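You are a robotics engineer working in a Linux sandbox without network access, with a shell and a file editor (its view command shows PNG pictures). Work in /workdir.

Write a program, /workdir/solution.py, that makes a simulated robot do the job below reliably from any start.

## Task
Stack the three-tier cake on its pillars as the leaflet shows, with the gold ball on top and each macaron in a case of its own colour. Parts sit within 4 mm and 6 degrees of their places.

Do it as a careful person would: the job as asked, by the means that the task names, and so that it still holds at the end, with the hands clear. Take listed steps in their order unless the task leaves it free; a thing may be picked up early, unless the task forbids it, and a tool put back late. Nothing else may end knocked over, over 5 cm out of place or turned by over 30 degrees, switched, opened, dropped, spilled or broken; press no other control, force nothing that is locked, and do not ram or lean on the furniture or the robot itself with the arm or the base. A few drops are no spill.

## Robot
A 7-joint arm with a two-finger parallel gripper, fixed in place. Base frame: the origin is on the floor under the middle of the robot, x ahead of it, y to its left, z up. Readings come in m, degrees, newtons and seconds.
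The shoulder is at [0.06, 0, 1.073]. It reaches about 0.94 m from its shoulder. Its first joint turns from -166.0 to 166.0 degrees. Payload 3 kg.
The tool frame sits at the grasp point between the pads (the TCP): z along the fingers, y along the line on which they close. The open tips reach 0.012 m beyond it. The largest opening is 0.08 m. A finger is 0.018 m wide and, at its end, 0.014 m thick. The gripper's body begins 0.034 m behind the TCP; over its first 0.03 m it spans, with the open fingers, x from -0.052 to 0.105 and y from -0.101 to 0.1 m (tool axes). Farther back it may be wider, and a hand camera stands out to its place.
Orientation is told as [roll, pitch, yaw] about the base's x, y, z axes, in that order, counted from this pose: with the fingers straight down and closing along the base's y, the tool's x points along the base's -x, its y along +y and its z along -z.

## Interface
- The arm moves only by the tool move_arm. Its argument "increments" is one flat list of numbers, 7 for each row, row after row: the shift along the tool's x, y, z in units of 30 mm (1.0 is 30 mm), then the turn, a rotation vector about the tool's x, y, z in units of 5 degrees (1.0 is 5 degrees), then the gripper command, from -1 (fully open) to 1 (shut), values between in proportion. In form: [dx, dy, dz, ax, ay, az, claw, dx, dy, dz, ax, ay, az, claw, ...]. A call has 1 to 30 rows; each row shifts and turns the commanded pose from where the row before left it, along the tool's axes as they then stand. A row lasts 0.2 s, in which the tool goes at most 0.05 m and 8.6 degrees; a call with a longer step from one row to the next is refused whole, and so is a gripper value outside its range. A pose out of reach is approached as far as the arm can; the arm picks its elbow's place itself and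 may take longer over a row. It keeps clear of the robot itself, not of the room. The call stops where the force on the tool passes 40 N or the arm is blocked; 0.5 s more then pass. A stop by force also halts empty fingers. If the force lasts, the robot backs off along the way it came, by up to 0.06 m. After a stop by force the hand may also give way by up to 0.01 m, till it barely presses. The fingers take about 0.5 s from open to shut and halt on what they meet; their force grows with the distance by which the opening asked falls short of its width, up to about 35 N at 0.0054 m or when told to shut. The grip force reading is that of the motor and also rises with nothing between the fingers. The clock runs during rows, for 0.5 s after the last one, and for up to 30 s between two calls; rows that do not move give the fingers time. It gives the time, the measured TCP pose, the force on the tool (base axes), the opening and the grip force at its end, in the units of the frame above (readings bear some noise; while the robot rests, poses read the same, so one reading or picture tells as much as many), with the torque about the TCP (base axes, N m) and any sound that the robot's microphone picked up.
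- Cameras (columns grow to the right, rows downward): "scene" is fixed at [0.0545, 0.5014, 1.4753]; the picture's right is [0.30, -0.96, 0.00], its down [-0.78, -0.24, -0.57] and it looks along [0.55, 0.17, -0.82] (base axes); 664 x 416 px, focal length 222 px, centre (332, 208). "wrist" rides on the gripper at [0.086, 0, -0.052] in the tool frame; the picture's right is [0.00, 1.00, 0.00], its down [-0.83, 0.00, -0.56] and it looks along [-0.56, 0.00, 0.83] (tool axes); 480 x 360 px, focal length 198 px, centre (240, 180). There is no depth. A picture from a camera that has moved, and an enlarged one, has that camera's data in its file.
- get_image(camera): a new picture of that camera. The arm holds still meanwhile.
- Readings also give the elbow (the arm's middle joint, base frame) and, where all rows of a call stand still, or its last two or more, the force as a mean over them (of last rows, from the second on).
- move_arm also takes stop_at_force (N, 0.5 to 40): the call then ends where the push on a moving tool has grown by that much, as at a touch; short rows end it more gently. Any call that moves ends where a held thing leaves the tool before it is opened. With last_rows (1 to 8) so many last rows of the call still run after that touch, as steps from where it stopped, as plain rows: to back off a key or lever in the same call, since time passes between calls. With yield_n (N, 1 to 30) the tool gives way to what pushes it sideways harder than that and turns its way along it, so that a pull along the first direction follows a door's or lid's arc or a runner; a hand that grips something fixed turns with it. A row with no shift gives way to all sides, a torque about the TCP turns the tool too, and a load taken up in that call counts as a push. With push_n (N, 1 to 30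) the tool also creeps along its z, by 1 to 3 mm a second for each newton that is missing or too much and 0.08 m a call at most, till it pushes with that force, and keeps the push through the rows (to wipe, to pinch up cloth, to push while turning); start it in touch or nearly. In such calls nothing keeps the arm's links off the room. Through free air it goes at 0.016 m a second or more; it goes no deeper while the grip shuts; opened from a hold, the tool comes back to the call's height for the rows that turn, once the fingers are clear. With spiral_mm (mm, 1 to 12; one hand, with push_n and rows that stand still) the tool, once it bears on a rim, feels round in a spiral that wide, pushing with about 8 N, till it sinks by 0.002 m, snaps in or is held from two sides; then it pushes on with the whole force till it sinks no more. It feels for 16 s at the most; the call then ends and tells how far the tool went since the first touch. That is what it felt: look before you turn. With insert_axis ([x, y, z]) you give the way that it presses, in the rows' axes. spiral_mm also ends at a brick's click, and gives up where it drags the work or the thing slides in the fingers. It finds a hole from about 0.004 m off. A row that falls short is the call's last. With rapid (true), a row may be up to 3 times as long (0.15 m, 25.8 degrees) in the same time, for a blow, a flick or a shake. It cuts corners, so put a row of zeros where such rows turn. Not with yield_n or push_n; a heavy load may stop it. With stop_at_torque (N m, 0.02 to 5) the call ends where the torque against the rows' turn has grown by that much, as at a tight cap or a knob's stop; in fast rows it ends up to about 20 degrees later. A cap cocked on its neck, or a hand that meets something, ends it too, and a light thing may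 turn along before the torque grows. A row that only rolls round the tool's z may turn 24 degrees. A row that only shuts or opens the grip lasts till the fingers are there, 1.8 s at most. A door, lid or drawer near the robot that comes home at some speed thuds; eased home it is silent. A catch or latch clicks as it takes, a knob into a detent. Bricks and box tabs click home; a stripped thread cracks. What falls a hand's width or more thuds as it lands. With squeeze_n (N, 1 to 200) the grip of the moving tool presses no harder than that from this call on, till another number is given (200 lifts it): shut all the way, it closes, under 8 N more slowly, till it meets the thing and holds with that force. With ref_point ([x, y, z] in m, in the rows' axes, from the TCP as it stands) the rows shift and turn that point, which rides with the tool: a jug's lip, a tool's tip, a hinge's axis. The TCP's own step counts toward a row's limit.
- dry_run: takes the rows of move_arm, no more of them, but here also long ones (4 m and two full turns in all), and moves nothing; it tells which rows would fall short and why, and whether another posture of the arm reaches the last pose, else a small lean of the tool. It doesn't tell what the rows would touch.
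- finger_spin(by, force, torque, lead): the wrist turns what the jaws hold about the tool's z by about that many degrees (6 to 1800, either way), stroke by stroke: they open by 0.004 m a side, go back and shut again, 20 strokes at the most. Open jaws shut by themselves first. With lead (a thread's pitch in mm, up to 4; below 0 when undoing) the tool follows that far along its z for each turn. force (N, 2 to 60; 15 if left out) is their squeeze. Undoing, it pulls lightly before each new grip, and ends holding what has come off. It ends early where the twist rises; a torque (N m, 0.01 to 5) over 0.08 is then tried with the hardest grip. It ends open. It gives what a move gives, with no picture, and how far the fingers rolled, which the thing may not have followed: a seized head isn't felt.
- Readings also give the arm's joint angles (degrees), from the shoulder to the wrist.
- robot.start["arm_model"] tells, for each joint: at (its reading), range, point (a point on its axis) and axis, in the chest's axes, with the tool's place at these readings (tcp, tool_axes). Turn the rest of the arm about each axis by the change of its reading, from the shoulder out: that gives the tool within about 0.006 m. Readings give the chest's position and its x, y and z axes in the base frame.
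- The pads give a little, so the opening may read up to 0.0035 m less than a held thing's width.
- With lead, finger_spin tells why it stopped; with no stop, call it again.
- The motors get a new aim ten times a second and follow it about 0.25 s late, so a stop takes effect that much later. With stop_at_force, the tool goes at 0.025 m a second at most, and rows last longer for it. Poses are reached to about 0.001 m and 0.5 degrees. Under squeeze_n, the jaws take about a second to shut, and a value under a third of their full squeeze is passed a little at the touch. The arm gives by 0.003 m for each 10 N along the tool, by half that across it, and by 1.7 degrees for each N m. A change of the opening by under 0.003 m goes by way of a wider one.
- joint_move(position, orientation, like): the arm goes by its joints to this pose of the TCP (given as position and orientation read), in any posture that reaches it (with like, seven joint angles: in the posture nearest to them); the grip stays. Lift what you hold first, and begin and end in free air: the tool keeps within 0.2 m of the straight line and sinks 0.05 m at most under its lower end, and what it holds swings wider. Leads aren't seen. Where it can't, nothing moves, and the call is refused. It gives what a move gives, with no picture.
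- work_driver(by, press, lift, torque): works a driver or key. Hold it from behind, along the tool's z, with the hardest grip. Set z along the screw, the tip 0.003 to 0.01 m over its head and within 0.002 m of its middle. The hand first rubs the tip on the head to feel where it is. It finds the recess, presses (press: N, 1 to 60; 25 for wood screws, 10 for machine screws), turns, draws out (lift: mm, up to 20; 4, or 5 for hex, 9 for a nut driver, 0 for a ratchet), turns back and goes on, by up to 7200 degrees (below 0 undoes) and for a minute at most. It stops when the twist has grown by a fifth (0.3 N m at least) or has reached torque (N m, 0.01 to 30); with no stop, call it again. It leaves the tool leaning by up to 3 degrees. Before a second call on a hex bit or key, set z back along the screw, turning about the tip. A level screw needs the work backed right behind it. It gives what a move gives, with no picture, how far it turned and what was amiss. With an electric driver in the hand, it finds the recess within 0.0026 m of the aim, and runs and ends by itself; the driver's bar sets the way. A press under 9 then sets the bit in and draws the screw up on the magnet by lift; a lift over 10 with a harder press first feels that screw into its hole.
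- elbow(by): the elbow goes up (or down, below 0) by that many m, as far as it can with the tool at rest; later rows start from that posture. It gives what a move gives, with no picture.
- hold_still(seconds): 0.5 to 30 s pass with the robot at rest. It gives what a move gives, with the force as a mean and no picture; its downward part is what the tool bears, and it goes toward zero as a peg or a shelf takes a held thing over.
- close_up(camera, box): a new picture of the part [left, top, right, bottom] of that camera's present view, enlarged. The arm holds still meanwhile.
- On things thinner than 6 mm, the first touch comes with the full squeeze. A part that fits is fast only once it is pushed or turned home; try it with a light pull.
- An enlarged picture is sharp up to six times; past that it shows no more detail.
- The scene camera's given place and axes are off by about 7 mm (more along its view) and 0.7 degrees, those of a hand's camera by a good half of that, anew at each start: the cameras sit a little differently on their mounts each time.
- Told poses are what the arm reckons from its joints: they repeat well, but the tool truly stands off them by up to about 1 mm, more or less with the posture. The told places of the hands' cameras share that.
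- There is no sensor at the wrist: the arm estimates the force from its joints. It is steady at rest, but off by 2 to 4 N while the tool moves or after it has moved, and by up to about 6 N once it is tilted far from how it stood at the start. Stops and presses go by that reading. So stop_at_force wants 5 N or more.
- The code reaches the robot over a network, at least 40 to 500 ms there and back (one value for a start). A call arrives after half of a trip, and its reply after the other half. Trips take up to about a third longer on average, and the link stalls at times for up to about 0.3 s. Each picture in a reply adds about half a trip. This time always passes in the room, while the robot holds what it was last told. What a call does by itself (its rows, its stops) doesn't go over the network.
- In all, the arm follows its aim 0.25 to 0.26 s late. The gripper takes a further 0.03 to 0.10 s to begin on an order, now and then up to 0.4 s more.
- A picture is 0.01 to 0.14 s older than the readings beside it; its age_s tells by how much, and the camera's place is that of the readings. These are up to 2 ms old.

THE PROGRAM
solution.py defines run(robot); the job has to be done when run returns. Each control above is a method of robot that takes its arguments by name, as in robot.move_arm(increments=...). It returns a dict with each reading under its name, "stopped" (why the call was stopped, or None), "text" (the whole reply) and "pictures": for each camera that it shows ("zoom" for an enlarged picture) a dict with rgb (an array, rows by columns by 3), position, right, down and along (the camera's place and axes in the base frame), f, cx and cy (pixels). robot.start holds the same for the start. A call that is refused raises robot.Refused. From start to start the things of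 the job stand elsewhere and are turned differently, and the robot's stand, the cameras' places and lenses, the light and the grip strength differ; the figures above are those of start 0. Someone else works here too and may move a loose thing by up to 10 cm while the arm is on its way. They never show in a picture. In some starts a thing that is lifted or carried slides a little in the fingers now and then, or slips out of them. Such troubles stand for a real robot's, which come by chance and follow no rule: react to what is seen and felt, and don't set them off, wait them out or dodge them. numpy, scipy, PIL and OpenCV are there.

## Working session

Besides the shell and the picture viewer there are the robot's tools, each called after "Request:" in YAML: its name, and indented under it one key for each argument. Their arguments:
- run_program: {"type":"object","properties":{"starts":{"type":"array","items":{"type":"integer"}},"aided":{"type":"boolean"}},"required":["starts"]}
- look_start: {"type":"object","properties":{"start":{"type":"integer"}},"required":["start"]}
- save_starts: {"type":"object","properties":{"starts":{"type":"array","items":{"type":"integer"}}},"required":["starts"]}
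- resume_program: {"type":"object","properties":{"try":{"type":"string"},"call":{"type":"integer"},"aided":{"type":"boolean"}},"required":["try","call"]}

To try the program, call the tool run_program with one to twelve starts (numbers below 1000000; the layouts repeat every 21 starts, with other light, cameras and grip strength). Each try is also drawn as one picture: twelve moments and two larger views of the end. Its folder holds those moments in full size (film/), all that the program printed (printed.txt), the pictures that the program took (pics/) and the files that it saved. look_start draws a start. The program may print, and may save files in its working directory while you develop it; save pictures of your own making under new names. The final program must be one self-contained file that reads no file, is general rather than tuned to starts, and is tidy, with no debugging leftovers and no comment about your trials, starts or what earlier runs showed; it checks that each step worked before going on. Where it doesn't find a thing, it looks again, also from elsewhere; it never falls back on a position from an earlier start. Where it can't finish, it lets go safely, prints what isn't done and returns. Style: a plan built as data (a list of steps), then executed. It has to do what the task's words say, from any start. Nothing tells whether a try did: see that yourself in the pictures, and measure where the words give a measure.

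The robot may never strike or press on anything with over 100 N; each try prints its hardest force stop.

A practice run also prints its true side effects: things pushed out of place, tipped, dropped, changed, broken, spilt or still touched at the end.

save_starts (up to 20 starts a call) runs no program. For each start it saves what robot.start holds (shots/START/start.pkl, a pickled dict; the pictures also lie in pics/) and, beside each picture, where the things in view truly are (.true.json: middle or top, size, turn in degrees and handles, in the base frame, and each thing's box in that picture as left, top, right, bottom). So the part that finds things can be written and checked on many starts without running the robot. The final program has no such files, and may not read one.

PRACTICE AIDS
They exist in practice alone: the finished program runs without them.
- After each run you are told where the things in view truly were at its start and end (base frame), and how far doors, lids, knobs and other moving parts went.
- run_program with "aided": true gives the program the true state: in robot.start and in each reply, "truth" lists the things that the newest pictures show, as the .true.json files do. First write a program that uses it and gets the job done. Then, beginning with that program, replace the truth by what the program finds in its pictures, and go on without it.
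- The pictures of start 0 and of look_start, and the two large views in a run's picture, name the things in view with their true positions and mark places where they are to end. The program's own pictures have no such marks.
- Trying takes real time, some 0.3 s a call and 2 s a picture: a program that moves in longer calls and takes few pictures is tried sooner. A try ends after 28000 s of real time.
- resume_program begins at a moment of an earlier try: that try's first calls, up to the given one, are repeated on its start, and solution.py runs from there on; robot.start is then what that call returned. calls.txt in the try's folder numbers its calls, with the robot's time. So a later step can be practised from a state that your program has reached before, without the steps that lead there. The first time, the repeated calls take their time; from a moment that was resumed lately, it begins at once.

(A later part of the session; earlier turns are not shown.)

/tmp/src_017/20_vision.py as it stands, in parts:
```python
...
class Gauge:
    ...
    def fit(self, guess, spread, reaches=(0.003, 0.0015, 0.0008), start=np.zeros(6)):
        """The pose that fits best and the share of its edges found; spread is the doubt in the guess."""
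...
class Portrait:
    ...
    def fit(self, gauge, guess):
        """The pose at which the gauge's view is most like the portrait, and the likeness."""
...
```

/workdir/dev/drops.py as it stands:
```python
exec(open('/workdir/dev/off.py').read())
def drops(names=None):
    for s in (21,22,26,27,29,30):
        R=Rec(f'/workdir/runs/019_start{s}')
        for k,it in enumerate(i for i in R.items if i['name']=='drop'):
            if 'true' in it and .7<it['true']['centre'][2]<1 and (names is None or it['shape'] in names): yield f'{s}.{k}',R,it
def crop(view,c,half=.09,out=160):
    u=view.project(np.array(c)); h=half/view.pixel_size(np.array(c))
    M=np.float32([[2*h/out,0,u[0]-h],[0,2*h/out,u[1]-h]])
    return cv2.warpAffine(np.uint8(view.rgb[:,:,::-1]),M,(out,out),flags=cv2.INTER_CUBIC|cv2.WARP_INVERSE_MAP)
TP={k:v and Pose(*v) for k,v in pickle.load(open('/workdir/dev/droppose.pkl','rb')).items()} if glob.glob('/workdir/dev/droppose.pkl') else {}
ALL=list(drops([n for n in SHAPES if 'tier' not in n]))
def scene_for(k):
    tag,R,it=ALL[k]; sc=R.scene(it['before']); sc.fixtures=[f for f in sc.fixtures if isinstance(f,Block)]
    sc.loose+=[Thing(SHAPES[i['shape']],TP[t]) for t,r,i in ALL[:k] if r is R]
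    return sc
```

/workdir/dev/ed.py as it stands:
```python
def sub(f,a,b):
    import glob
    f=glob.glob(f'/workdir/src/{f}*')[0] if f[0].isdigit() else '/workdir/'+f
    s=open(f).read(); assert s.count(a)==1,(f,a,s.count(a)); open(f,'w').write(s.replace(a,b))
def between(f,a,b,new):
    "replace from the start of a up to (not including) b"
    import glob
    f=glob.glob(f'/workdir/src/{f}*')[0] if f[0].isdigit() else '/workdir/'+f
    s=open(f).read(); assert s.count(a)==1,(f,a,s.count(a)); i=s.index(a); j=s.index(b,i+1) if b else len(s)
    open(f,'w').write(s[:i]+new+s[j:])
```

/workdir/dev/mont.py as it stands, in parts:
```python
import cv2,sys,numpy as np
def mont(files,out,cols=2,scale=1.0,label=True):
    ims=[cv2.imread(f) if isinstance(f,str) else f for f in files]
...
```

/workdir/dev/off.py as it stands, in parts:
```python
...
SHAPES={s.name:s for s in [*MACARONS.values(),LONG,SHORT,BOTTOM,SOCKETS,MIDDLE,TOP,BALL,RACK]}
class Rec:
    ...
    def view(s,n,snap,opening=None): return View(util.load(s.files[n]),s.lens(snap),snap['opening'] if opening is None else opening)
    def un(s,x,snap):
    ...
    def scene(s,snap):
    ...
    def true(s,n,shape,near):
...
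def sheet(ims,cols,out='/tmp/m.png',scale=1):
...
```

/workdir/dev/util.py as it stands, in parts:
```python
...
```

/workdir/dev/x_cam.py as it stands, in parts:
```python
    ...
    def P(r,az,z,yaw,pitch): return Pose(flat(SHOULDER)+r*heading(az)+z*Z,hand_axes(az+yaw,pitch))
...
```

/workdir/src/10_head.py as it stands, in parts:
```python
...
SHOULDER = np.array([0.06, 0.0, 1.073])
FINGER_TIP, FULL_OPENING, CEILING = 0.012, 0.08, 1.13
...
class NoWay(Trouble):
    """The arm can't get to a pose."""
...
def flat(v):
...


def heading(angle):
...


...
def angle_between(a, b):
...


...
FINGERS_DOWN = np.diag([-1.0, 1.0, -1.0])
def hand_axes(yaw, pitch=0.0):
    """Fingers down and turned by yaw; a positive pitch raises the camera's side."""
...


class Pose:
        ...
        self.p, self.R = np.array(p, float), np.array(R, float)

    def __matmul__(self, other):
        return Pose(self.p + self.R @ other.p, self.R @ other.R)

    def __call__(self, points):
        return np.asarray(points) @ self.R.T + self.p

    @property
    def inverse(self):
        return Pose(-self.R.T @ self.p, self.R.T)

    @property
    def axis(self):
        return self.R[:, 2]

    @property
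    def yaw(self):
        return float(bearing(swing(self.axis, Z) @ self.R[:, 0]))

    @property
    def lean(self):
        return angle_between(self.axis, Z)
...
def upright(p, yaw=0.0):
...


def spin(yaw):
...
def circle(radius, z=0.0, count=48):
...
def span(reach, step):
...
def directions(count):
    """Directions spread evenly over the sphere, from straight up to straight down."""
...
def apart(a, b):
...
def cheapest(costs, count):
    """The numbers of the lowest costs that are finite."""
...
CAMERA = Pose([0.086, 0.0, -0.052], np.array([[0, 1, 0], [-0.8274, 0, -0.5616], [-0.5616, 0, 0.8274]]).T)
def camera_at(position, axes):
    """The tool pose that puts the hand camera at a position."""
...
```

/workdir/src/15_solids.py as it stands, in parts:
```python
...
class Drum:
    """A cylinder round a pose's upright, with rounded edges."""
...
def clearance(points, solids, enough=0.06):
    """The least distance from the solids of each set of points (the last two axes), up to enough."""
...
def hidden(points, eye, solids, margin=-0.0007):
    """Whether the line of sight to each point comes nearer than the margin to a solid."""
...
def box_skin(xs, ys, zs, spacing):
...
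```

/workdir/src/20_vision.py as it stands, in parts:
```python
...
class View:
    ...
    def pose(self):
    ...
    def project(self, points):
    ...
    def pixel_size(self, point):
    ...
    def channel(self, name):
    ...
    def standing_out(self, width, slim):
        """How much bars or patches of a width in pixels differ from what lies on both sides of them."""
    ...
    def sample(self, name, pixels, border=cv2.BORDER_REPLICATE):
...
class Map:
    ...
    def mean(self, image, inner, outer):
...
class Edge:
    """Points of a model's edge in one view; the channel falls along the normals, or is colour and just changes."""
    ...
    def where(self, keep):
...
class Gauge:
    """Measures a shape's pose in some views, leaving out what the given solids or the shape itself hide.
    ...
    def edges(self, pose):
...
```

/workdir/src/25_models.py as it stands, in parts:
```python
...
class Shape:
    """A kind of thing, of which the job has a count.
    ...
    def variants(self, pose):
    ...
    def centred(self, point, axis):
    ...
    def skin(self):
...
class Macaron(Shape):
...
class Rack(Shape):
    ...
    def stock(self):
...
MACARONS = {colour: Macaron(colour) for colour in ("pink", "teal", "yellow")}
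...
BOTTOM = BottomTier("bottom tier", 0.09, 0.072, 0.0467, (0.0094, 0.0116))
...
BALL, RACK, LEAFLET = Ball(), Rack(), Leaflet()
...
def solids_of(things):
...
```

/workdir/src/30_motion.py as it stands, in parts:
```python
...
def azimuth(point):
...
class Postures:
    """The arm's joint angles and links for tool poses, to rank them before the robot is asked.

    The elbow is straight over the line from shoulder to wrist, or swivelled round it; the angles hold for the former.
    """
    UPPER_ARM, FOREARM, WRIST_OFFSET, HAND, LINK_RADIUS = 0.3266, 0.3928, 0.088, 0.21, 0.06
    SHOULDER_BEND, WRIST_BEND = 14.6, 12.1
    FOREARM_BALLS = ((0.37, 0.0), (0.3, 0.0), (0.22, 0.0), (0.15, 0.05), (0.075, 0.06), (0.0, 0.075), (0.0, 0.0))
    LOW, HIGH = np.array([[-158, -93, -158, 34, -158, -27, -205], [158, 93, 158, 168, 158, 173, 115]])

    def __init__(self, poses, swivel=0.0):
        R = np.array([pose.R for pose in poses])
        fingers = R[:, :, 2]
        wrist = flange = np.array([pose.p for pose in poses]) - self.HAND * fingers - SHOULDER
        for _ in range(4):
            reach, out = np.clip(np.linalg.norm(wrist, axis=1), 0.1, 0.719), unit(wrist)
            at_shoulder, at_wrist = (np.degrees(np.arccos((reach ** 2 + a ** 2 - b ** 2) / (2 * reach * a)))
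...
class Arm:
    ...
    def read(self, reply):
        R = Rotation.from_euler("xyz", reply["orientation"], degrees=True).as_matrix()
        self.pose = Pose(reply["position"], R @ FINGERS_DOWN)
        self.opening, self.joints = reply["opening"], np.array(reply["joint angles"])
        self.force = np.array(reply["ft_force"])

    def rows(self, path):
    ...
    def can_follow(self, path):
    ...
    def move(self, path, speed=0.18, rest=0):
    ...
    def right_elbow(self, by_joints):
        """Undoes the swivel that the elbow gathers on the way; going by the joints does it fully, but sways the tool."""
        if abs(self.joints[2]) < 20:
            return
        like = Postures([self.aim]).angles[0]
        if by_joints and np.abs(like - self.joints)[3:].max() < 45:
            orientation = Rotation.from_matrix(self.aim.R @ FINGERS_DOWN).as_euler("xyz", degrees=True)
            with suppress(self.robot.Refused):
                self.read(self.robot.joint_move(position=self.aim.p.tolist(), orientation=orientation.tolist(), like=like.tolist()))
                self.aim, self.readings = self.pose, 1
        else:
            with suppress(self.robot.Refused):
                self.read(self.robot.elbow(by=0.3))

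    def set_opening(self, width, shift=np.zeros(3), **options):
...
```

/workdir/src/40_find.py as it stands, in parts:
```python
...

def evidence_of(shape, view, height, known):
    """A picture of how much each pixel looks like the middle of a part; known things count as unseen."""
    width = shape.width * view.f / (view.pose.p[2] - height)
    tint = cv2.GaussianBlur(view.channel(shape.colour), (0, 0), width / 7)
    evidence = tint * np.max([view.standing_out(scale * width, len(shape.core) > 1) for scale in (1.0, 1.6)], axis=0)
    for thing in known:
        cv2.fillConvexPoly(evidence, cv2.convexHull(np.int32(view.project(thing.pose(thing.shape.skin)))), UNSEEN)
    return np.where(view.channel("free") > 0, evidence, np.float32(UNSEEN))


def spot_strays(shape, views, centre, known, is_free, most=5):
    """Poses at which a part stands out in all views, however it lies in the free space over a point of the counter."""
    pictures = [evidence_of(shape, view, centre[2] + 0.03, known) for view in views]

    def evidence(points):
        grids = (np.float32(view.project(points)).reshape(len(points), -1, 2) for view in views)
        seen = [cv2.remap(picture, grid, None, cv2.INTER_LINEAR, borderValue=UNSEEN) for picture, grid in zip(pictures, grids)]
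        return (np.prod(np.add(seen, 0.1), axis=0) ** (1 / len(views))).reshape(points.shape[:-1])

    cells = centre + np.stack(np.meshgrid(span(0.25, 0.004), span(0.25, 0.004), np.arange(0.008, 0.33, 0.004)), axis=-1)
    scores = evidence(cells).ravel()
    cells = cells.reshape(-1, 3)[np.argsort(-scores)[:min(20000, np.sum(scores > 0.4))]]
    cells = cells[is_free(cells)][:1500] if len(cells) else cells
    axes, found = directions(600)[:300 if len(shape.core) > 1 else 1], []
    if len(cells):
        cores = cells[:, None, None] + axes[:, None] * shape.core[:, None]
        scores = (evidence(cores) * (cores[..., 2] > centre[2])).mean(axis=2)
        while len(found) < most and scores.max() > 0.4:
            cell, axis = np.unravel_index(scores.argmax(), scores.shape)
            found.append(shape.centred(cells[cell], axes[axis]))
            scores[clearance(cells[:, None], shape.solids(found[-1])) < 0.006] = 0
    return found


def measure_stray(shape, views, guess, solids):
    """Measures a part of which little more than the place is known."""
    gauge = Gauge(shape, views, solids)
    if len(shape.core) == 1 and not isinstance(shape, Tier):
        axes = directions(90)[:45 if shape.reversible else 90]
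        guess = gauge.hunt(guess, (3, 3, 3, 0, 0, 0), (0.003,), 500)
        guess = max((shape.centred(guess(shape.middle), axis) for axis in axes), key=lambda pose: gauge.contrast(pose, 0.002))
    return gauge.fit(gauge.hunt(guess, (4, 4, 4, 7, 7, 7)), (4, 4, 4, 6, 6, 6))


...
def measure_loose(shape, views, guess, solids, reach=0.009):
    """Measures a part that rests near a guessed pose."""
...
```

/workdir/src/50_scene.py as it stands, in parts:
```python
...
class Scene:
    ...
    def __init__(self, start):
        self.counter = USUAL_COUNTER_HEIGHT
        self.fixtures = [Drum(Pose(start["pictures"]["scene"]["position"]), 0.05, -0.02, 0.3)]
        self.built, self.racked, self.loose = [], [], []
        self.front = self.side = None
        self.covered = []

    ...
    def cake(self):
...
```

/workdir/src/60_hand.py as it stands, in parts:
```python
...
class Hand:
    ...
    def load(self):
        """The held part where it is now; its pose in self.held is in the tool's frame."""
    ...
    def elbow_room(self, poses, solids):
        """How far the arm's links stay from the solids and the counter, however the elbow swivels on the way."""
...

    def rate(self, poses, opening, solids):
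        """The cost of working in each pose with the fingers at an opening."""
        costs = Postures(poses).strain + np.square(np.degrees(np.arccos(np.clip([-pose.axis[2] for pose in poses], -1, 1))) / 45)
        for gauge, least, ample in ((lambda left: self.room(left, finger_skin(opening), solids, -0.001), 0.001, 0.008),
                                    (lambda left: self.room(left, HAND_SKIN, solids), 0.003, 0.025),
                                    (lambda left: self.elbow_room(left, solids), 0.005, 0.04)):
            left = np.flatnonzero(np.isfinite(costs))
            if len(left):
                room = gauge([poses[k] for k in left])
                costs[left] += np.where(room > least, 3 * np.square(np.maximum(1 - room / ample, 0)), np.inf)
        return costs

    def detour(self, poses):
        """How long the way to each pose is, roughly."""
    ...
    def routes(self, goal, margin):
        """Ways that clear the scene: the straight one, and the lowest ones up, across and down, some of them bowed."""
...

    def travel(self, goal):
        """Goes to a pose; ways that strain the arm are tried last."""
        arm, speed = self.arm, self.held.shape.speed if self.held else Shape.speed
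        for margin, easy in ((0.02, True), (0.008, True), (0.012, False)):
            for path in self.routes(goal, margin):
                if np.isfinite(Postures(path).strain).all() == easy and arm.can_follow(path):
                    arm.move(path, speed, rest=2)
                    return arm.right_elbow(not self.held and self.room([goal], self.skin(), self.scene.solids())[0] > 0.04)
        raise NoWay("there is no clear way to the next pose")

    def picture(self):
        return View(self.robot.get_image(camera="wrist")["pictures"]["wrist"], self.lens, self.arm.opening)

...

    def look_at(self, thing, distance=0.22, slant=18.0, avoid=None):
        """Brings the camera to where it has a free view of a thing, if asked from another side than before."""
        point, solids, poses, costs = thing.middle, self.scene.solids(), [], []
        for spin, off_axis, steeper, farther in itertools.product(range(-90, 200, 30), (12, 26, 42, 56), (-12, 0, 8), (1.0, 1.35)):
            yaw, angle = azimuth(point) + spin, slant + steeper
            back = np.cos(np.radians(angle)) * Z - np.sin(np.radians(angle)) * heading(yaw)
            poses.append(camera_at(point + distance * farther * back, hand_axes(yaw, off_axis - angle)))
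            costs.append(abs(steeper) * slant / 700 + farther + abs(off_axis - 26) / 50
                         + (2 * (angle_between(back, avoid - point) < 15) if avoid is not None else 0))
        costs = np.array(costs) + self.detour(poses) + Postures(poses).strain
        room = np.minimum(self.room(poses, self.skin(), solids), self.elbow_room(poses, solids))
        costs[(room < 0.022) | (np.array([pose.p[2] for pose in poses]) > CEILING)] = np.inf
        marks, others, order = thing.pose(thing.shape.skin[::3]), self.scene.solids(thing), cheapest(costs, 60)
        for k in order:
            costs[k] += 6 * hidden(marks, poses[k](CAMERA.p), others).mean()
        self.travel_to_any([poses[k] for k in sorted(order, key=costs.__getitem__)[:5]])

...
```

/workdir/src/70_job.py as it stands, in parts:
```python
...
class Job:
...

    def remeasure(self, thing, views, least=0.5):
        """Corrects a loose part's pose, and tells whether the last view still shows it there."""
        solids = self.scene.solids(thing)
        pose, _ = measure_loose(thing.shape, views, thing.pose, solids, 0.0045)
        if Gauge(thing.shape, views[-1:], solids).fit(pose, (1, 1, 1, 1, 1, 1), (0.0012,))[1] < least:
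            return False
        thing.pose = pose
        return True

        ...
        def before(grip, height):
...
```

```bash
cd /workdir && cat > /tmp/e.py <<'EOF'
exec(open('/workdir/dev/ed.py').read())
sub('30','[-158, -93, -158, 34, -158, -27, -205]','[-158, -93, -158, 39, -158, -27, -205]')
sub('30','''        if abs(self.joints[2]) < 20:
            return
        like = Postures([self.aim]).angles[0]
        if by_joints and np.abs(like - self.joints)[3:].max() < 45:
            orientation = Rotation.from_matrix(self.aim.R @ FINGERS_DOWN).as_euler("xyz", degrees=True)
            with suppress(self.robot.Refused):
                self.read(self.robot.joint_move(position=self.aim.p.tolist(), orientation=orientation.tolist(), like=like.tolist()))
                self.aim, self.readings = self.pose, 1
        else:
            with suppress(self.robot.Refused):
                self.read(self.robot.elbow(by=0.3))
''','''        if abs(self.joints[2]) < 20 and self.joints[3] > 28:
            return
        like = Postures([self.aim]).angles[0]
        with suppress(self.robot.Refused):
            if by_joints and np.abs(like - self.joints)[4:].max() < 45:
                orientation = Rotation.from_matrix(self.aim.R @ FINGERS_DOWN).as_euler("xyz", degrees=True)
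                self.read(self.robot.joint_move(position=self.aim.p.tolist(), orientation=orientation.tolist(), like=like.tolist()))
                self.aim, self.readings = self.pose, 1
            else:
                self.read(self.robot.elbow(by=0.3))
''')
sub('30','''        self.force = np.array(reply["ft_force"])
''','')
sub('50','''        self.fixtures = [Drum(Pose(start["pictures"]["scene"]["position"]), 0.05, -0.02, 0.3)]
        self.built, self.racked, self.loose = [], [], []
''','''        self.scene_camera = Drum(Pose(start["pictures"]["scene"]["position"]), 0.05, -0.02, 0.3)
        self.fixtures, self.built, self.racked, self.loose = [], [], [], []
''')
sub('60','''    def rate(self, poses, opening, solids):
        """The cost of working in each pose with the fingers at an opening."""
        costs = Postures(poses).strain + np.square(''','''    def strain(self, poses):
        """The arm's strain in each pose; being near the scene camera adds to it."""
        postures = Postures(poses)
        return postures.strain + 2.0 * (clearance(postures.links, [self.scene.scene_camera], 0.1) < Postures.LINK_RADIUS)

    def rate(self, poses, opening, solids):
        """The cost of working in each pose with the fingers at an opening."""
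        costs = self.strain(poses) + np.square(''')
between('60','    def travel(self, goal):','    def picture(self):','''    def travel(self, *goals):
        """Goes to the first of the poses to which there is a way, and gives its number; ways that strain the wrist come last."""
        arm, speed = self.arm, self.held.shape.speed if self.held else Shape.speed
        for easy, margins in ((True, (0.02, 0.008)), (False, (0.012,))):
            for (number, goal), margin in itertools.product(enumerate(goals), margins):
                for path in self.routes(goal, margin):
                    postures = Postures(path)
                    if postures.bent and np.isfinite(postures.strain).all() == easy and arm.can_follow(path):
                        arm.move(path, speed, rest=2)
                        arm.right_elbow(not self.held and self.room([goal], self.skin(), self.scene.solids())[0] > 0.04)
                        return number
        raise NoWay("there is no clear way to the next pose")

''')
between('60','    def look_at(self, thing',None,'''    def viewing_costs(self, poses):
        solids = self.scene.solids()
        room = np.minimum(self.room(poses, self.skin(), solids), self.elbow_room(poses, solids))
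        return np.where((room > 0.022) & (np.array([pose.p[2] for pose in poses]) <= CEILING), self.strain(poses), np.inf)

    def look_at(self, thing, distance=0.22, slant=18.0, avoid=None):
        """Brings the camera to where it has a free view of a thing, if asked from another side than before."""
        point, poses, costs = thing.middle, [], []
        for side, off_axis, steeper, farther in itertools.product(range(-90, 200, 30), (12, 26, 42, 56), (-12, 0, 8), (1.0, 1.35)):
            yaw, angle = azimuth(point) + side, slant + steeper
            back = np.cos(np.radians(angle)) * Z - np.sin(np.radians(angle)) * heading(yaw)
            poses.append(camera_at(point + distance * farther * back, hand_axes(yaw, off_axis - angle)))
            costs.append(abs(steeper) * slant / 700 + farther + abs(off_axis - 26) / 50
                         + (2 * (angle_between(back, avoid - point) < 15) if avoid is not None else 0))
        costs = np.array(costs) + self.detour(poses) + self.viewing_costs(poses)
        marks, others, order = thing.pose(thing.shape.skin[::3]), self.scene.solids(thing), cheapest(costs, 60)
        for k in order:
            costs[k] += 6 * hidden(marks, poses[k](CAMERA.p), others).mean()
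        self.travel(*(poses[k] for k in sorted(order, key=costs.__getitem__)[:5]))

    def view_from_above(self, point, height=0.46):
        """A wide view from over a point, or from as near to it as the arm gets."""
        direction, radius = azimuth(point), np.clip(apart(point, SHOULDER), 0.3, 0.62)
        choices = np.array(list(itertools.product((0.0, -0.04, -0.08, -0.13, 0.05), (0.0, -0.04, 0.04), (0, -30, 30))))
        poses = [camera_at(flat(SHOULDER) + (radius + out) * heading(direction) + (self.scene.counter + height + up) * Z,
                           hand_axes(direction + side, 18)) for out, up, side in choices]
        self.travel(*(poses[k] for k in cheapest(np.abs(choices) @ [30, 40, 0.05] + self.viewing_costs(poses), 5)))
        return self.picture()
''')
sub('30','''    @property
    def strain(self):''','''    @property
    def bent(self):
        """Whether the elbow stays clear of full stretch, where it could flip over, as well as at the first pose."""
        return self.angles[:, 3].min() >= min(self.LOW[3], self.angles[0, 3])

    @property
    def strain(self):''')
EOF
python3 /tmp/e.py; cat dev/t_plan.py; python3 - <<'EOF'
exec(open('/workdir/dev/off.py').read())
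for h in (.46,.42,.40):
  for r in (.3,.4,.5,.62):
    p=camera_at(flat(SHOULDER)+r*X+(.74+h)*Z,hand_axes(0,18)); P=Postures([p]); print(h,r,round(p.p[2],3),P.angles[0],P.strain.round(2).tolist())
EOF
```

```text
exec(open('/workdir/dev/off.py').read())
np.set_printoptions(precision=0,suppress=True)
class RB:
    def __init__(s,st): s.start=st
for s in range(10):
    R=Rec(f'runs/012_start{s}'); it=[i for i in R.items if i['name']=='survey'][0]; sn=it['after']; sc=R.scene(sn); cake=sc.cake
    V=[R.view(n,sn) for n in range(sn['pic']-4,sn['pic']+1)]
    sc.note_edges(V)
    job=Job(RB(pickle.load(open(f'shots/{s}/start.pkl','rb')))); job.scene=job.hand.scene=sc
    plan=make_plan([('pink',BOTTOM.CASE_CIRCLE*heading(15+60.*k)+.012*Z) for k in range(6)])
    sc.loose=[t for t in sc.loose if not isinstance(t.shape,Macaron)]
    sc.built+=[Thing(p.shape,cake@p.seat) for p in plan[:10]]
    seat=cake@plan[10].seat; mid=sc.parts(MIDDLE)[0]; top=sc.parts(TOP)[0]
    C=upright(cake.p,-45).inverse
    t=time.time(); out=[f'{s} mid {C(mid.pose.p)[:2]*1e3} top {C(top.pose.p)[:2]*1e3}']
    job.locate=lambda sh:(sc.parts(sh)[0],None)
    def pk(th,v,g): out.append(f'grips {len(g)}'); job.th=th
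    def pd(pl): job.th.pose=pl[0]; out.append(f'{job.th.shape.name[:4]}->{C(job.th.middle)[:2]*1e3}')
    def sl(th,v,pl,g):
        out.append(f'drag {bearing(C.R@th.pose.R@g.pose.p):.0f} to {C(pl.p)[:2]*1e3} turn {wrap(pl.yaw-th.pose.yaw):.0f} q {Postures([pl@g.pose]).angles[0][3:6]}'); th.pose=pl
    job.pick_up=pk; job.put_down=pd; job.slide=sl
    try: job.fetch(plan[10])
    except Trouble as e: out.append(str(e))
    print(*out,round(time.time()-t))
    ball=sc.parts(BALL)
    if ball:
        t=time.time(); sc.racked=sc.racked[:1]
        sc.loose=ball; b=ball[0]; m=Thing(MIDDLE,seat); tp=Thing(TOP,seat@plan[15].seat); sc.built+=[m,tp]
        out=[f'   ball {C(b.middle)[:2]*1e3}']
        try: job.fetch(plan[16])
        except Trouble as e: out.append(str(e))
        print(*out,round(time.time()-t))
0.46 0.3 1.124 [  0. -22.  -0. 131.   0.  89.   0.] [0.0]
0.46 0.4 1.124 [  0.  -5.  -0. 113.   0.  90.   0.] [0.0]
0.46 0.5 1.124 [ 0. 14.  0. 90.  0. 94.  0.] [0.0]
0.46 0.62 1.124 [  0.  51.   0.  31.   0. 117.   0.] [inf]
0.42 0.3 1.084 [  0. -21.  -0. 136.   0.  83.   0.] [0.0]
0.42 0.4 1.084 [  0.  -3.  -0. 118.   0.  84.   0.] [0.0]
0.42 0.5 1.084 [ 0. 14.  0. 95.  0. 89.  0.] [0.0]
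0.42 0.62 1.084 [  0.  45.   0.  47.   0. 106.   0.] [0.45]
0.4 0.3 1.064 [  0. -20.  -0. 138.   0.  80.   0.] [0.0]
0.4 0.4 1.064 [  0.  -3.  -0. 120.   0.  81.   0.] [0.0]
0.4 0.5 1.064 [ 0. 15.  0. 97.  0. 86.  0.] [0.0]
0.4 0.62 1.064 [  0.  43.   0.  52.   0. 102.   0.] [0.22]
```

```bash
cd /workdir && cat > /tmp/e.py <<'EOF'
exec(open('/workdir/dev/ed.py').read())
between('40','def evidence_of(','def measure_stray(','''def evidence_of(shape, view, height, known):
    """A picture of how much each pixel looks like the middle of a part; what the known bodies cover counts as unseen."""
    width = shape.width * view.f / (view.pose.p[2] - height)
    tint = cv2.GaussianBlur(view.channel(shape.colour), (0, 0), width / 7)
    evidence = tint * np.max([view.standing_out(scale * width, len(shape.core) > 1) for scale in (1.0, 1.6)], axis=0)
    for body in known:
        outline = cv2.convexHull(np.int32(np.clip(view.project(body), -3000, 3000)))
        cv2.polylines(cv2.fillConvexPoly(evidence, outline, UNSEEN), [outline], True, UNSEEN, 4)
    return np.where(view.channel("free") > 0, evidence, np.float32(UNSEEN))


def spot_strays(shape, views, centre, known, is_free, most=10):
    """Poses at which a part stands out in all views, however it lies in the free space over a point of the counter."""
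    pictures = [evidence_of(shape, view, centre[2] + 0.03, known) for view in views]

    def evidence(points):
        grids = (np.float32(view.project(points)).reshape(len(points), -1, 2) for view in views)
        seen = [cv2.remap(picture, grid, None, cv2.INTER_LINEAR, borderValue=UNSEEN) for picture, grid in zip(pictures, grids)]
        return (np.prod(np.add(seen, 0.1), axis=0) ** (1 / len(views))).reshape(points.shape[:-1])

    cells = centre + np.stack(np.meshgrid(span(0.25, 0.004), span(0.25, 0.004), np.arange(0.008, 0.33, 0.004)), axis=-1)
    scores = evidence(cells).ravel()
    cells = cells.reshape(-1, 3)[np.argsort(-scores)[:min(40000, np.sum(scores > 0.3))]]
    cells = cells[is_free(cells)][:4000] if len(cells) else cells
    axes, found = directions(600)[:300 if len(shape.core) > 1 else 1], []
    if len(cells):
        cores = cells[:, None, None] + axes[:, None] * shape.core[:, None]
        scores = (evidence(cores) * (cores[..., 2] > centre[2])).mean(axis=2)
        while len(found) < most and scores.max() > 0.3:
            cell, axis = np.unravel_index(scores.argmax(), scores.shape)
            found.append(shape.centred(cells[cell], axes[axis]))
            scores[clearance(cells[:, None], shape.solids(found[-1])) < 0.006] = 0
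    return found


''')
EOF
python3 /tmp/e.py
cat > dev/t_stray.py <<'EOF'
exec(open('/workdir/dev/drops.py').read())
import multiprocessing as mp
def one(k):
    tag,R,it=ALL[k]; sn=it['before']; sc=scene_for(k); shape=SHAPES[it['shape']]; t=time.time()
    V=[R.view(n,sn,.08) for n in it['wide']]; solids=sc.solids(); tp=TP[tag]
    known=[th.pose(th.shape.skin) for th in sc.racked[1:]+sc.loose+sc.built[1:] if not isinstance(th.shape,Tier)]
    known+=[Pose(f.centre,f.axes)(box_skin(*zip(-f.half,f.half),1.0)) for f in sc.fixtures]
    def is_free(c):
        d=clearance(c[:,None],solids,.1); h=c[:,2]-sc.counter
        return (d>shape.width*.2)&(np.minimum(d,h)<shape.size+.004)
    C=spot_strays(shape,V,flat(it['at'])+sc.counter*Z,known,is_free)
    n=len(C)
    if isinstance(shape,Pillar): C+=[sc.racked[0].pose@p for _,p in RACK.stock() if clearance((sc.racked[0].pose@p)(shape.middle)[None],solids)>.005]
    out=[]
    for j,c in enumerate(C):
        p,s=measure_stray(shape,V,c,solids) if j<n else Gauge(shape,V,solids).fit(c,(2,2,2,3,3,3))
        out.append((s,j if j<n else -1,np.linalg.norm(p(shape.middle)-tp(shape.middle))*1e3,min(angle_between(p.axis,v.axis) for v in shape.variants(tp)),(p.p,p.R),np.linalg.norm(c(shape.middle)-tp(shape.middle))*1e3))
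    out.sort(key=lambda o:-o[0])
    good=[o for o in out if o[2]<6]; bad=[o for o in out if o[2]>=6]
    f=lambda o:f'{o[0]:.2f}#{o[1]} {o[2]:.0f}mm {o[3]:.0f}d'
    return f"{k:2d} {tag:5s} {shape.name[:6]:6s} z{(tp(shape.middle)[2]-sc.counter)*1e3:3.0f} t{tp.lean:3.0f} {'OK ' if out and out[0][2]<6 and out[0][3]<12 else 'BAD'} true {f(good[0]) if good else 'none(%.0f)'%min([o[5] for o in out]+[999])} | ghost {f(bad[0]) if bad else '-'}",out
if __name__=='__main__':
    ks=[int(a) for a in sys.argv[1:]] or range(len(ALL))
    with mp.Pool(2) as P: res=P.map(one,ks,1)
    pickle.dump(dict(zip(ks,res)),open('/tmp/stray.pkl','wb'))
    for r,_ in res: print(r)
EOF
export OMP_NUM_THREADS=1; time python3 dev/t_stray.py
```

```text
 0 21.0  yellow z 19 t  1 BAD true 0.49#0 3mm 28d | ghost 0.69#8 295mm 50d
 1 21.1  pink m z 13 t  0 OK  true 0.94#0 2mm 10d | ghost 0.88#1 419mm 15d
 2 21.2  teal m z 17 t  1 BAD true 0.78#0 4mm 14d | ghost 0.96#1 167mm 13d
 3 21.3  long p z  8 t 90 OK  true 0.96#0 1mm 3d | ghost 0.73#6 20mm 40d
 4 21.4  long p z  8 t 90 OK  true 0.99#0 1mm 2d | ghost 0.59#9 45mm 55d
 5 21.5  long p z 61 t  1 OK  true 0.87#-1 1mm 1d | ghost 0.71#1 8mm 9d
 6 21.6  long p z 85 t  0 OK  true 0.90#0 1mm 1d | ghost 0.58#8 351mm 18d
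 7 21.7  short  z  7 t 91 OK  true 0.94#7 1mm 4d | ghost 0.58#8 243mm 80d
 8 21.8  short  z 57 t 19 OK  true 0.80#3 1mm 1d | ghost 0.69#-1 257mm 19d
 9 21.9  short  z 52 t  0 OK  true 0.84#0 0mm 1d | ghost 0.64#7 199mm 85d
10 21.10 short  z 46 t  0 BAD true 0.88#0 1mm 1d | ghost 0.90#4 116mm 89d
11 22.0  yellow z 13 t  0 BAD true 0.90#1 1mm 14d | ghost 0.30#2 200mm 33d
12 22.2  teal m z 24 t  1 BAD true 0.85#5 1mm 54d | ghost 1.00#2 82mm 16d
13 22.3  long p z  7 t 89 OK  true 0.97#0 2mm 0d | ghost 0.61#7 36mm 49d
14 22.4  long p z 61 t  0 OK  true 0.92#8 2mm 0d | ghost 0.63#2 20mm 25d
15 22.5  long p z127 t  0 BAD true none(280) | ghost 0.81#5 352mm 72d
16 22.6  long p z  9 t 90 OK  true 0.97#0 1mm 0d | ghost 0.74#2 38mm 1d
17 22.7  short  z 53 t  1 OK  true 0.95#-1 3mm 2d | ghost 0.69#6 66mm 23d
18 22.8  short  z 52 t  1 OK  true 0.92#1 1mm 1d | ghost 0.78#2 107mm 26d
19 22.9  short  z 25 t118 OK  true 0.95#0 2mm 1d | ghost 0.74#5 139mm 84d
20 22.10 short  z 53 t  1 OK  true 0.93#0 2mm 1d | ghost 0.82#5 302mm 88d
21 22.11 gold b z 14 t 76 OK  true 1.00#1 2mm 1d | ghost 0.55#5 299mm 102d
22 26.0  yellow z 12 t  1 BAD true 1.00#0 1mm 26d | ghost 0.48#3 8mm 74d
23 26.3  long p z 61 t  0 OK  true 0.93#-1 1mm 0d | ghost 0.64#1 22mm 5d
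24 26.4  long p z 85 t  0 BAD true none(24) | ghost 0.65#4 21mm 3d
25 26.5  long p z  7 t 90 OK  true 0.91#0 2mm 0d | ghost 0.80#2 9mm 0d
26 26.6  long p z 61 t  0 OK  true 0.92#-1 0mm 1d | ghost 0.66#3 154mm 89d
27 26.7  short  z  7 t 90 OK  true 0.96#6 2mm 6d | ghost 0.90#0 6mm 15d
28 26.8  short  z 52 t  0 OK  true 0.95#1 1mm 1d | ghost 0.89#6 8mm 11d
29 26.9  short  z 12 t 90 OK  true 1.00#0 1mm 0d | ghost 0.73#-1 172mm 89d
30 26.10 short  z 13 t 80 OK  true 0.92#5 2mm 2d | ghost 0.86#9 8mm 31d
31 26.11 gold b z 15 t 76 OK  true 0.98#1 1mm 2d | ghost 0.72#8 98mm 139d
32 27.0  yellow z 21 t 90 BAD true none(98) | ghost 0.60#9 237mm 79d
33 27.3  long p z 61 t  0 OK  true 0.95#-1 0mm 1d | ghost 0.71#5 9mm 3d
34 27.4  long p z 21 t 75 OK  true 0.92#3 1mm 0d | ghost 0.83#1 23mm 20d
35 27.5  long p z 61 t  0 OK  true 0.95#-1 1mm 0d | ghost 0.58#3 146mm 89d
36 27.6  long p z 61 t  0 OK  true 0.91#-1 0mm 1d | ghost 0.69#1 13mm 15d
37 27.7  short  z 75 t  3 OK  true 0.82#1 1mm 0d | ghost 0.68#7 7mm 10d
38 27.8  short  z 52 t  1 OK  true 0.87#3 1mm 1d | ghost 0.74#4 227mm 85d
39 27.9  short  z 52 t  1 OK  true 0.91#7 1mm 0d | ghost 0.71#6 266mm 88d
40 27.10 short  z 59 t  0 BAD true none(79) | ghost 0.83#5 156mm 67d
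41 27.11 gold b z 13 t180 BAD true none(149) | ghost 0.38#8 329mm 59d
42 29.0  yellow z 24 t  1 BAD true none(18) | ghost 0.48#6 230mm 28d
43 29.1  pink m z 12 t  1 BAD true none(15) | ghost 1.00#1 15mm 28d
44 29.2  long p z 55 t  0 OK  true 0.89#0 0mm 1d | ghost 0.53#6 241mm 31d
45 29.3  long p z 80 t 90 BAD true none(10) | ghost 0.68#6 313mm 69d
46 29.4  long p z 85 t  0 OK  true 0.89#0 1mm 0d | ghost 0.50#3 302mm 51d
47 29.5  long p z 38 t 90 OK  true 0.93#9 1mm 2d | ghost 0.63#8 114mm 44d
48 29.6  gold b z 14 t 78 BAD true 0.80#4 1mm 85d | ghost 0.78#8 140mm 83d
49 30.0  yellow z 24 t179 BAD true none(12) | ghost 0.54#5 222mm 41d
50 30.3  long p z 67 t  0 BAD true none(16) | ghost 0.65#5 276mm 43d
51 30.4  long p z127 t  0 BAD true none(13) | ghost 0.66#2 16mm 5d
52 30.5  long p z 80 t 90 OK  true 0.90#0 1mm 1d | ghost 0.66#3 20mm 44d
53 30.6  long p z 61 t  0 OK  true 0.90#-1 1mm 1d | ghost 0.61#1 25mm 8d
54 30.7  short  z 51 t  5 OK  true 0.87#1 2mm 2d | ghost 0.58#-1 108mm 6d
55 30.8  short  z 18 t 74 OK  true 0.93#1 2mm 1d | ghost 0.80#2 9mm 1d
56 30.9  short  z 52 t  0 OK  true 0.96#-1 1mm 1d | ghost 0.83#4 8mm 11d
57 30.10 short  z 52 t  7 OK  true 0.77#0 2mm 2d | ghost 0.58#9 147mm 32d
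58 30.11 gold b z 16 t 76 OK  true 0.96#0 1mm 2d | ghost 0.60#4 257mm 73d
real	4m10.134s
user	6m40.643s
sys	1m9.121s
```

```bash
cd /workdir && cat > dev/v_stray.py <<'EOF'
exec(open('/workdir/dev/drops.py').read())
res=pickle.load(open('/tmp/stray.pkl','rb')); ims=[]
for k in map(int,sys.argv[1:]):
    tag,R,it=ALL[k]; shape=SHAPES[it['shape']]; V=[R.view(n,it['before'],.08) for n in it['wide']]; tp=TP[tag]; out=res[k][1]
    g=[Pose(*o[4]) for o in out if o[2]>=6][0]
    for p,vs in ((tp,V[:2]),(g,V[:1])):
        for v in vs:
            im=crop(v,p(shape.middle),.09,150); u0=v.project(p(shape.middle)); h=.09/v.pixel_size(p(shape.middle))
            if p is g:
                for e in Gauge(shape,[v]).edges(p):
                    for u in v.project(p(e.points))[::3]: cv2.circle(im,tuple(np.int32((u-u0+h)*75/h)),0,(0,0,255),-1)
            cv2.putText(im,str(k),(2,12),0,.45,(0,0,255),1); ims.append(im)
sheet(ims,9)
EOF
python3 dev/v_stray.py 0 2 10 12 15 24 32 40 41 42 43 45 49 50 51
```

```text
(no output)
```

View /tmp/m.png

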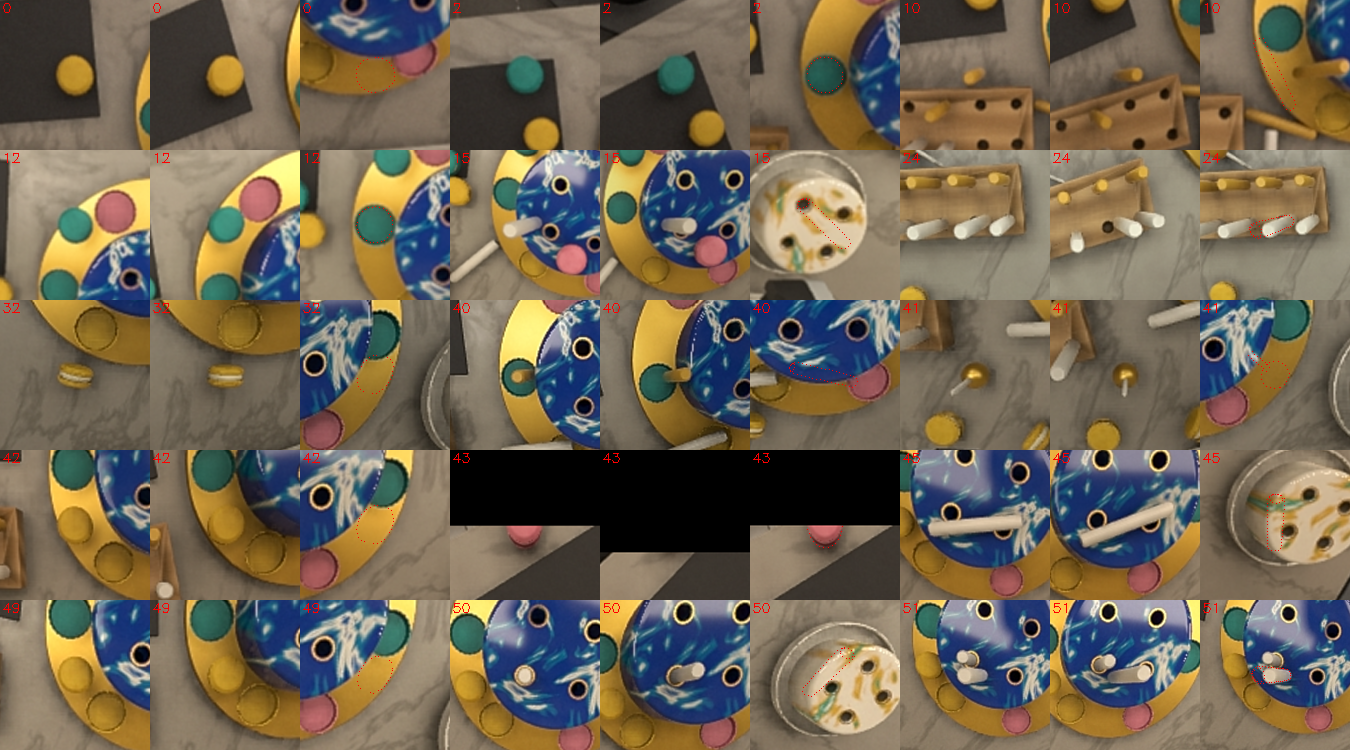

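```bash
cd /workdir && cat > /tmp/e.py <<'EOF'
exec(open('/workdir/dev/ed.py').read())
sub('40','(0, 0), width / 7)\n    evidence','(0, 0), width / 5)\n    evidence')
between('40','def spot_strays(','def measure_stray(','''def spot_strays(shape, views, centre, known, solids, most=8):
    """Poses near a point of the counter at which a part stands out in all views, and rests on the counter or the solids."""
    pictures = [evidence_of(shape, view, centre[2] + 0.03, known) for view in views]

    def evidence(points):
        grids = (np.float32(view.project(points)).reshape(len(points), -1, 2) for view in views)
        seen = [cv2.remap(picture, grid, None, cv2.INTER_LINEAR, borderValue=UNSEEN) for picture, grid in zip(pictures, grids)]
        return (np.prod(np.add(seen, 0.1), axis=0) ** (1 / len(views))).reshape(points.shape[:-1])

    def gaps(points):
        return np.minimum(clearance(points[..., None, :], solids), points[..., 2] - centre[2]) - shape.width / 2

    def cores(axes):
        return cells[:, None, None] + axes[..., None, :] * shape.core[:, None]

    cells = centre + np.stack(np.meshgrid(span(0.25, 0.004), span(0.25, 0.004), np.arange(0.008, 0.33, 0.004)), axis=-1)
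    cells = cells.reshape(-1, 3)[np.argsort(-evidence(cells).ravel())[:60000]]
    cells = cells[np.abs(gaps(cells) - shape.core[-1] / 2) < shape.core[-1] / 2 + 0.3 * shape.width][:5000]
    axes = directions(600)[:300 if len(shape.core) > 1 else 1]
    axes = axes[np.argsort(-evidence(cores(axes)).mean(axis=2) - (axes[:, 2] == 1), axis=1)[:, :6]]
    gap, half = gaps(cores(axes)), len(shape.core) // 2
    rests = (gap[..., :half + 1].min(axis=2) < 0.005) & ((gap[..., half:].min(axis=2) < 0.005) | (axes[..., 2] == 1))
    scores, found = evidence(cores(axes)).mean(axis=2) * rests * (gap.min(axis=2) > -0.3 * shape.width), []
    while len(found) < most and scores.max() > 0.25:
        cell, axis = np.unravel_index(scores.argmax(), scores.shape)
        found.append(shape.centred(cells[cell], axes[cell, axis]))
        scores[clearance(cells[:, None], shape.solids(found[-1])) < 0.006] = 0
    return found


''')
sub('dev/t_stray.py','''[th.pose(th.shape.skin) for th in sc.racked[1:]+sc.loose+sc.built[1:] if not isinstance(th.shape,Tier)]''','''[th.pose(th.shape.skin) for th in sc.racked[1:]+sc.loose]
    from_view=R.view(8,sn,.08)
    cases=[(c,p) for c,p in CASES[R.d]] if isinstance(shape,Macaron) else []
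    known+=[sc.cake(p+circle(.025,.003)) for c,p in cases if c==shape.colour]''')
sub('dev/t_stray.py','known,is_free)','known,solids)')
sub('dev/t_stray.py','def one(k):','''CASES={R.d:[i for i in R.items if i['name']=='survey'][0]['result'] for _,R,_ in ALL}
def one(k):''')
sub('dev/t_stray.py','''    out=[]
''','''    if isinstance(shape,Pillar): C+=[sc.cake@Pose(s-.06*Z) for s in BOTTOM.sockets]
    if isinstance(shape,Macaron): C+=[sc.cake@spin(30)@Pose(p) for c,p in cases]
    out=[]
''')
sub('dev/t_stray.py','if j<n else Gauge(shape,V,solids).fit(c,(2,2,2,3,3,3))','')
EOF
python3 /tmp/e.py; export OMP_NUM_THREADS=1; time python3 dev/t_stray.py > /tmp/o.txt; grep -c OK /tmp/o.txt; grep BAD /tmp/o.txt
```

```text
41
 0 21.0  yellow z 19 t  1 BAD true 0.48#0 3mm 28d | ghost 0.88#6 181mm 30d
 2 21.2  teal m z 17 t  1 BAD true 0.78#0 4mm 14d | ghost 0.95#1 167mm 20d
10 21.10 short  z 46 t  0 BAD true 0.88#0 1mm 1d | ghost 0.90#1 116mm 89d
11 22.0  yellow z 13 t  0 BAD true 0.90#1 1mm 14d | ghost 0.53#-1 307mm 26d
12 22.2  teal m z 24 t  1 BAD true 0.85#1 1mm 54d | ghost 0.99#5 82mm 24d
15 22.5  long p z127 t  0 BAD true 0.85#0 1mm 0d | ghost 0.87#-1 276mm 32d
22 26.0  yellow z 12 t  1 BAD true 1.00#0 1mm 26d | ghost 0.80#-1 573mm 58d
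30 26.10 short  z 13 t 80 BAD true none(36) | ghost 0.76#5 22mm 11d
32 27.0  yellow z 21 t 90 BAD true none(94) | ghost 0.54#-1 235mm 87d
40 27.10 short  z 59 t  0 BAD true none(75) | ghost 0.76#-1 153mm 16d
41 27.11 gold b z 13 t180 BAD true none(144) | ghost 0.43#7 153mm 40d
42 29.0  yellow z 24 t  1 BAD true 0.43#-1 2mm 11d | ghost 0.48#7 230mm 28d
43 29.1  pink m z 12 t  1 BAD true none(15) | ghost 1.00#1 15mm 28d
45 29.3  long p z 80 t 90 BAD true 0.75#0 5mm 6d | ghost 0.75#-1 247mm 72d
48 29.6  gold b z 14 t 78 BAD true 0.80#6 1mm 85d | ghost 0.61#1 72mm 105d
49 30.0  yellow z 24 t179 BAD true none(6) | ghost 0.59#-1 147mm 39d
50 30.3  long p z 67 t  0 BAD true 0.58#-1 5mm 6d | ghost 0.67#-1 204mm 11d
53 30.6  long p z 61 t  0 BAD true 0.90#-1 1mm 1d | ghost 0.94#-1 338mm 3d
real	5m6.674s
user	8m14.853s
sys	1m24.875s
```

```bash
cd /workdir && cat > /tmp/d.py <<'EOF'
exec(open('/workdir/dev/drops.py').read())
np.set_printoptions(precision=2)
ims=[]
for k in (32,41,40,30,42,49):
    tag,R,it=ALL[k]; sn=it['before']; sc=scene_for(k); shape=SHAPES[it['shape']]; tp=TP[tag]; c=tp(shape.middle)
    V=[R.view(n,sn,.08) for n in it['wide']]
    known=[th.pose(th.shape.skin) for th in sc.racked[1:]+sc.loose]
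    print(k,(c-it['at'])*1e3,[(float(v.sample(shape.colour,v.project(c[None]))[0].round(2)),float(evidence_of(shape,v,.77,known)[tuple(np.int32(np.clip(v.project(c),0,v.size-1))[::-1])].round(2))) for v in V])
    v=V[0]; ims.append(crop(v,c,.09,150)); rgb=v.rgb
    for e in (v.channel(shape.colour),evidence_of(shape,v,.77,known)):
        v.rgb=np.dstack([e*255]*3); ims.append(crop(v,c,.09,150))
sheet(ims,9)
EOF
python3 /tmp/d.py
```

```text
32 [ 57.19  17.96 -99.74] [(0.8399999737739563, 0.6000000238418579), (0.5799999833106995, 0.6100000143051147), (0.9800000190734863, 0.6800000071525574)]
41 [ 248.88  -21.65 -321.63] [(0.7599999904632568, 0.7799999713897705), (0.7599999904632568, 0.7599999904632568), (0.8199999928474426, 0.8999999761581421)]
40 [  59.23  -34.76 -184.58] [(0.9900000095367432, 0.8600000143051147), (1.0, 0.9399999976158142), (1.0, 0.9800000190734863)]
30 [  45.18   51.57 -198.02] [(0.8299999833106995, 0.800000011920929), (0.8500000238418579, 0.8399999737739563), (0.9800000190734863, 0.9399999976158142)]
42 [  9.7  -63.24 -96.12] [(1.0, 0.9100000262260437), (1.0, 0.9200000166893005), (1.0, 0.9800000190734863)]
49 [  5.82 -44.11 -93.89] [(1.0, 0.9800000190734863), (1.0, 0.8700000047683716), (1.0, 0.949999988079071)]
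```

View /tmp/m.png

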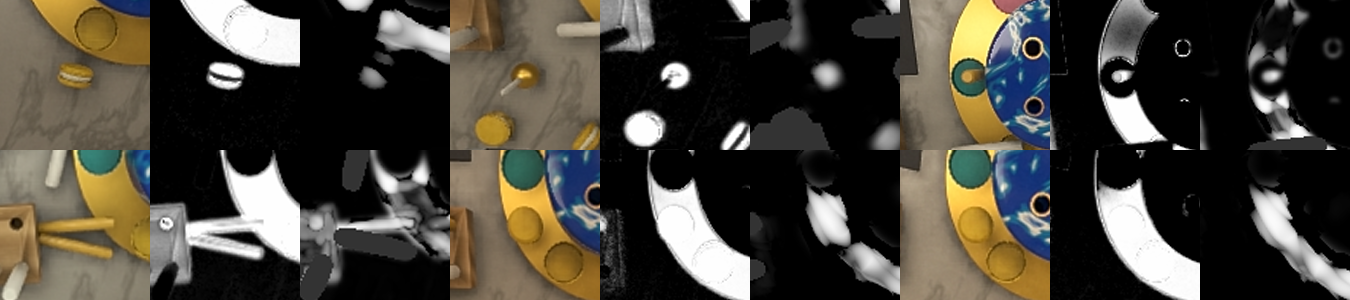

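```bash
cd /workdir && cat > /tmp/d.py <<'EOF'
exec(open('/workdir/dev/drops.py').read())
np.set_printoptions(precision=1)
Y_=MACARONS['yellow']
class Both(Macaron):
    def edges(s,v,p):
        E=Macaron.edges(s,v,p); return [Edge(e.view,e.points,e.normals,'colour') for e in E]
B=Both('yellow')
for d in sorted(glob.glob('runs/017_start*')):
    R=Rec(d)
    for it in R.items:
        if it['name']=='check' and 'yellow' in it['args'][0][1] and 'after' in it:
            sn=it['after']; sc=R.scene(it['before']); th=R.un(it['args'][1],sn)
            V=[R.view(n,sn,.08) for n in range(it['before']['pic']+1,sn['pic']+1)]
            t=R.true(sn['pic'],Y_,th.middle); o=[]
            for sh in (Y_,B):
                p,s=Gauge(sh,V,sc.solids()).fit(upright(th.pose.p),(3,3,3,3,3,2)); o.append(f"{s:.2f} {(p(sh.middle)-t['centre'])*1e3} {p.lean:.0f}")
            print(d[-6:],'check',len(V),*o,sep=' | ')
        if it['name']=='remeasure' and 'yellow' in it['args'][0][1] and len(it['args'][1])==2:
            sn=it['before']; sc=R.scene(sn); th=R.un(it['args'][0],sn); V=R.un(it['args'][1],sn); t=R.true(it['args'][1][-1][1],Y_,th.middle); o=[]
            sol=solids_of([x for x in sc.built+sc.racked+sc.loose if apart(x.middle,th.middle)>.01])
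            for sh in (Y_,B):
                p,s=measure_loose(sh,V,th.pose,sol,.0045); o.append(f"{s:.2f} {(p(sh.middle)-t['centre'])*1e3} {p.lean:.0f}")
            print(d[-6:],'loose',len(V),*o,sep=' | ')
for k in (42,49):
    tag,R,it=ALL[k]; sn=it['before']; sc=scene_for(k); tp=TP[tag]
    for name in ('wide','zoom'):
        V=[R.view(n,sn,.08) for n in it[name]]; o=[]
        for sh in (Y_,B):
            p,s=measure_loose(sh,V,upright(tp(sh.middle)-sh.middle+[.008,-.006,0]),sc.solids(),.02); o.append(f"{s:.2f} {(p(sh.middle)-tp(sh.middle))*1e3} {p.lean:.0f}")
        print(k,name,*o,sep=' | ')
EOF
python3 /tmp/d.py
```

```text
start0 | loose | 2 | 1.00 [-1.7 -0.2  1.9] 0 | 1.00 [-1.2 -0.1  1. ] 1
start0 | check | 2 | 0.51 [ 0.1  0.2 -0. ] 1 | 1.00 [-0.   0.1 -0. ] 1
start0 | loose | 2 | 1.00 [ 0.3 -0.3  1.5] 3 | 1.00 [-0.  -0.3  0.7] 2
start0 | check | 2 | 0.87 [ 0.3 -0.4  0.5] 1 | 0.98 [ 0.5 -0.2  0.4] 0
start1 | loose | 2 | 1.00 [-1.1  1.2  2. ] 1 | 1.00 [-0.9  1.3  1.4] 1
start1 | check | 2 | 0.53 [-0.5  0.5  0.9] 1 | 0.98 [-0.5  0.7  0.8] 1
start1 | loose | 2 | 1.00 [0.6 0.7 1.2] 0 | 1.00 [0.3 0.7 0.9] 1
start1 | check | 2 | 0.80 [-0.1  1.2  0.5] 1 | 1.00 [0.  1.2 0.5] 1
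start3 | loose | 2 | 1.00 [-0.4 -0.1  1.9] 2 | 1.00 [0.1 0.1 0.7] 2
start3 | check | 2 | 0.47 [ 0.6  0.6 -0.5] 1 | 0.99 [ 0.6  0.6 -0.6] 0
start3 | loose | 2 | 0.69 [1.7 0.7 2.2] 11 | 0.83 [1.8 0.7 2.3] 12
start3 | loose | 2 | 1.00 [ 0.3  0.6 -0.3] 20 | 1.00 [ 0.5  0.8 -0.6] 20
start4 | loose | 2 | 0.99 [0.5 0.2 2.2] 8 | 0.94 [0.8 0.4 1.3] 9
start4 | check | 2 | 0.49 [ 1.  -0.5  1. ] 1 | 0.99 [ 1.2 -0.4  1.4] 5
start4 | loose | 2 | 0.99 [1.6 0.4 1.3] 13 | 1.00 [1.5 0.5 0.8] 13
start4 | check | 2 | 0.69 [1.6 0.6 0.8] 1 | 0.98 [1.7 0.5 0.8] 1
start7 | loose | 2 | 0.98 [-0.4 -0.6  2.2] 1 | 1.00 [-0.2 -0.3  1.7] 1
start7 | check | 2 | 0.58 [-0.4  0.1  1.5] 0 | 1.00 [-0.5  0.   1.6] 1
start7 | loose | 2 | 1.00 [ 0.8 -0.5  2.8] 1 | 1.00 [ 0.7 -0.4  2.3] 1
start7 | check | 2 | 0.63 [-0.6 -0.1  0.9] 2 | 1.00 [-0.5 -0.2  0.8] 1
start9 | loose | 2 | 1.00 [0.2 0.6 3.4] 2 | 1.00 [0.4 0.9 2.4] 2
start9 | check | 2 | 0.50 [-0.4  0.8  1.7] 1 | 0.99 [-0.3  0.9  1.2] 0
start9 | loose | 2 | 1.00 [0.3 0.9 2.5] 1 | 1.00 [0.1 0.8 1.9] 0
start9 | check | 2 | 0.82 [0.2 1.4 1.5] 1 | 0.97 [0.2 1.5 1.3] 1
42 | wide | 0.43 [ 1.4 -0.1 -1.3] 3 | 0.82 [ 0.5  0.2 -1.2] 5
42 | zoom | 0.58 [ 0.  0. -0.] 1 | 0.99 [-0.4 -0.1  0.4] 0
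49 | wide | 0.29 [  1.  -27.   -3.7] 1 | 0.74 [-0.1 -0.6 -0.6] 4
49 | zoom | 0.51 [ 0.1  0.1 -0.1] 2 | 0.95 [-0.5 -0.3  0.6] 1
```

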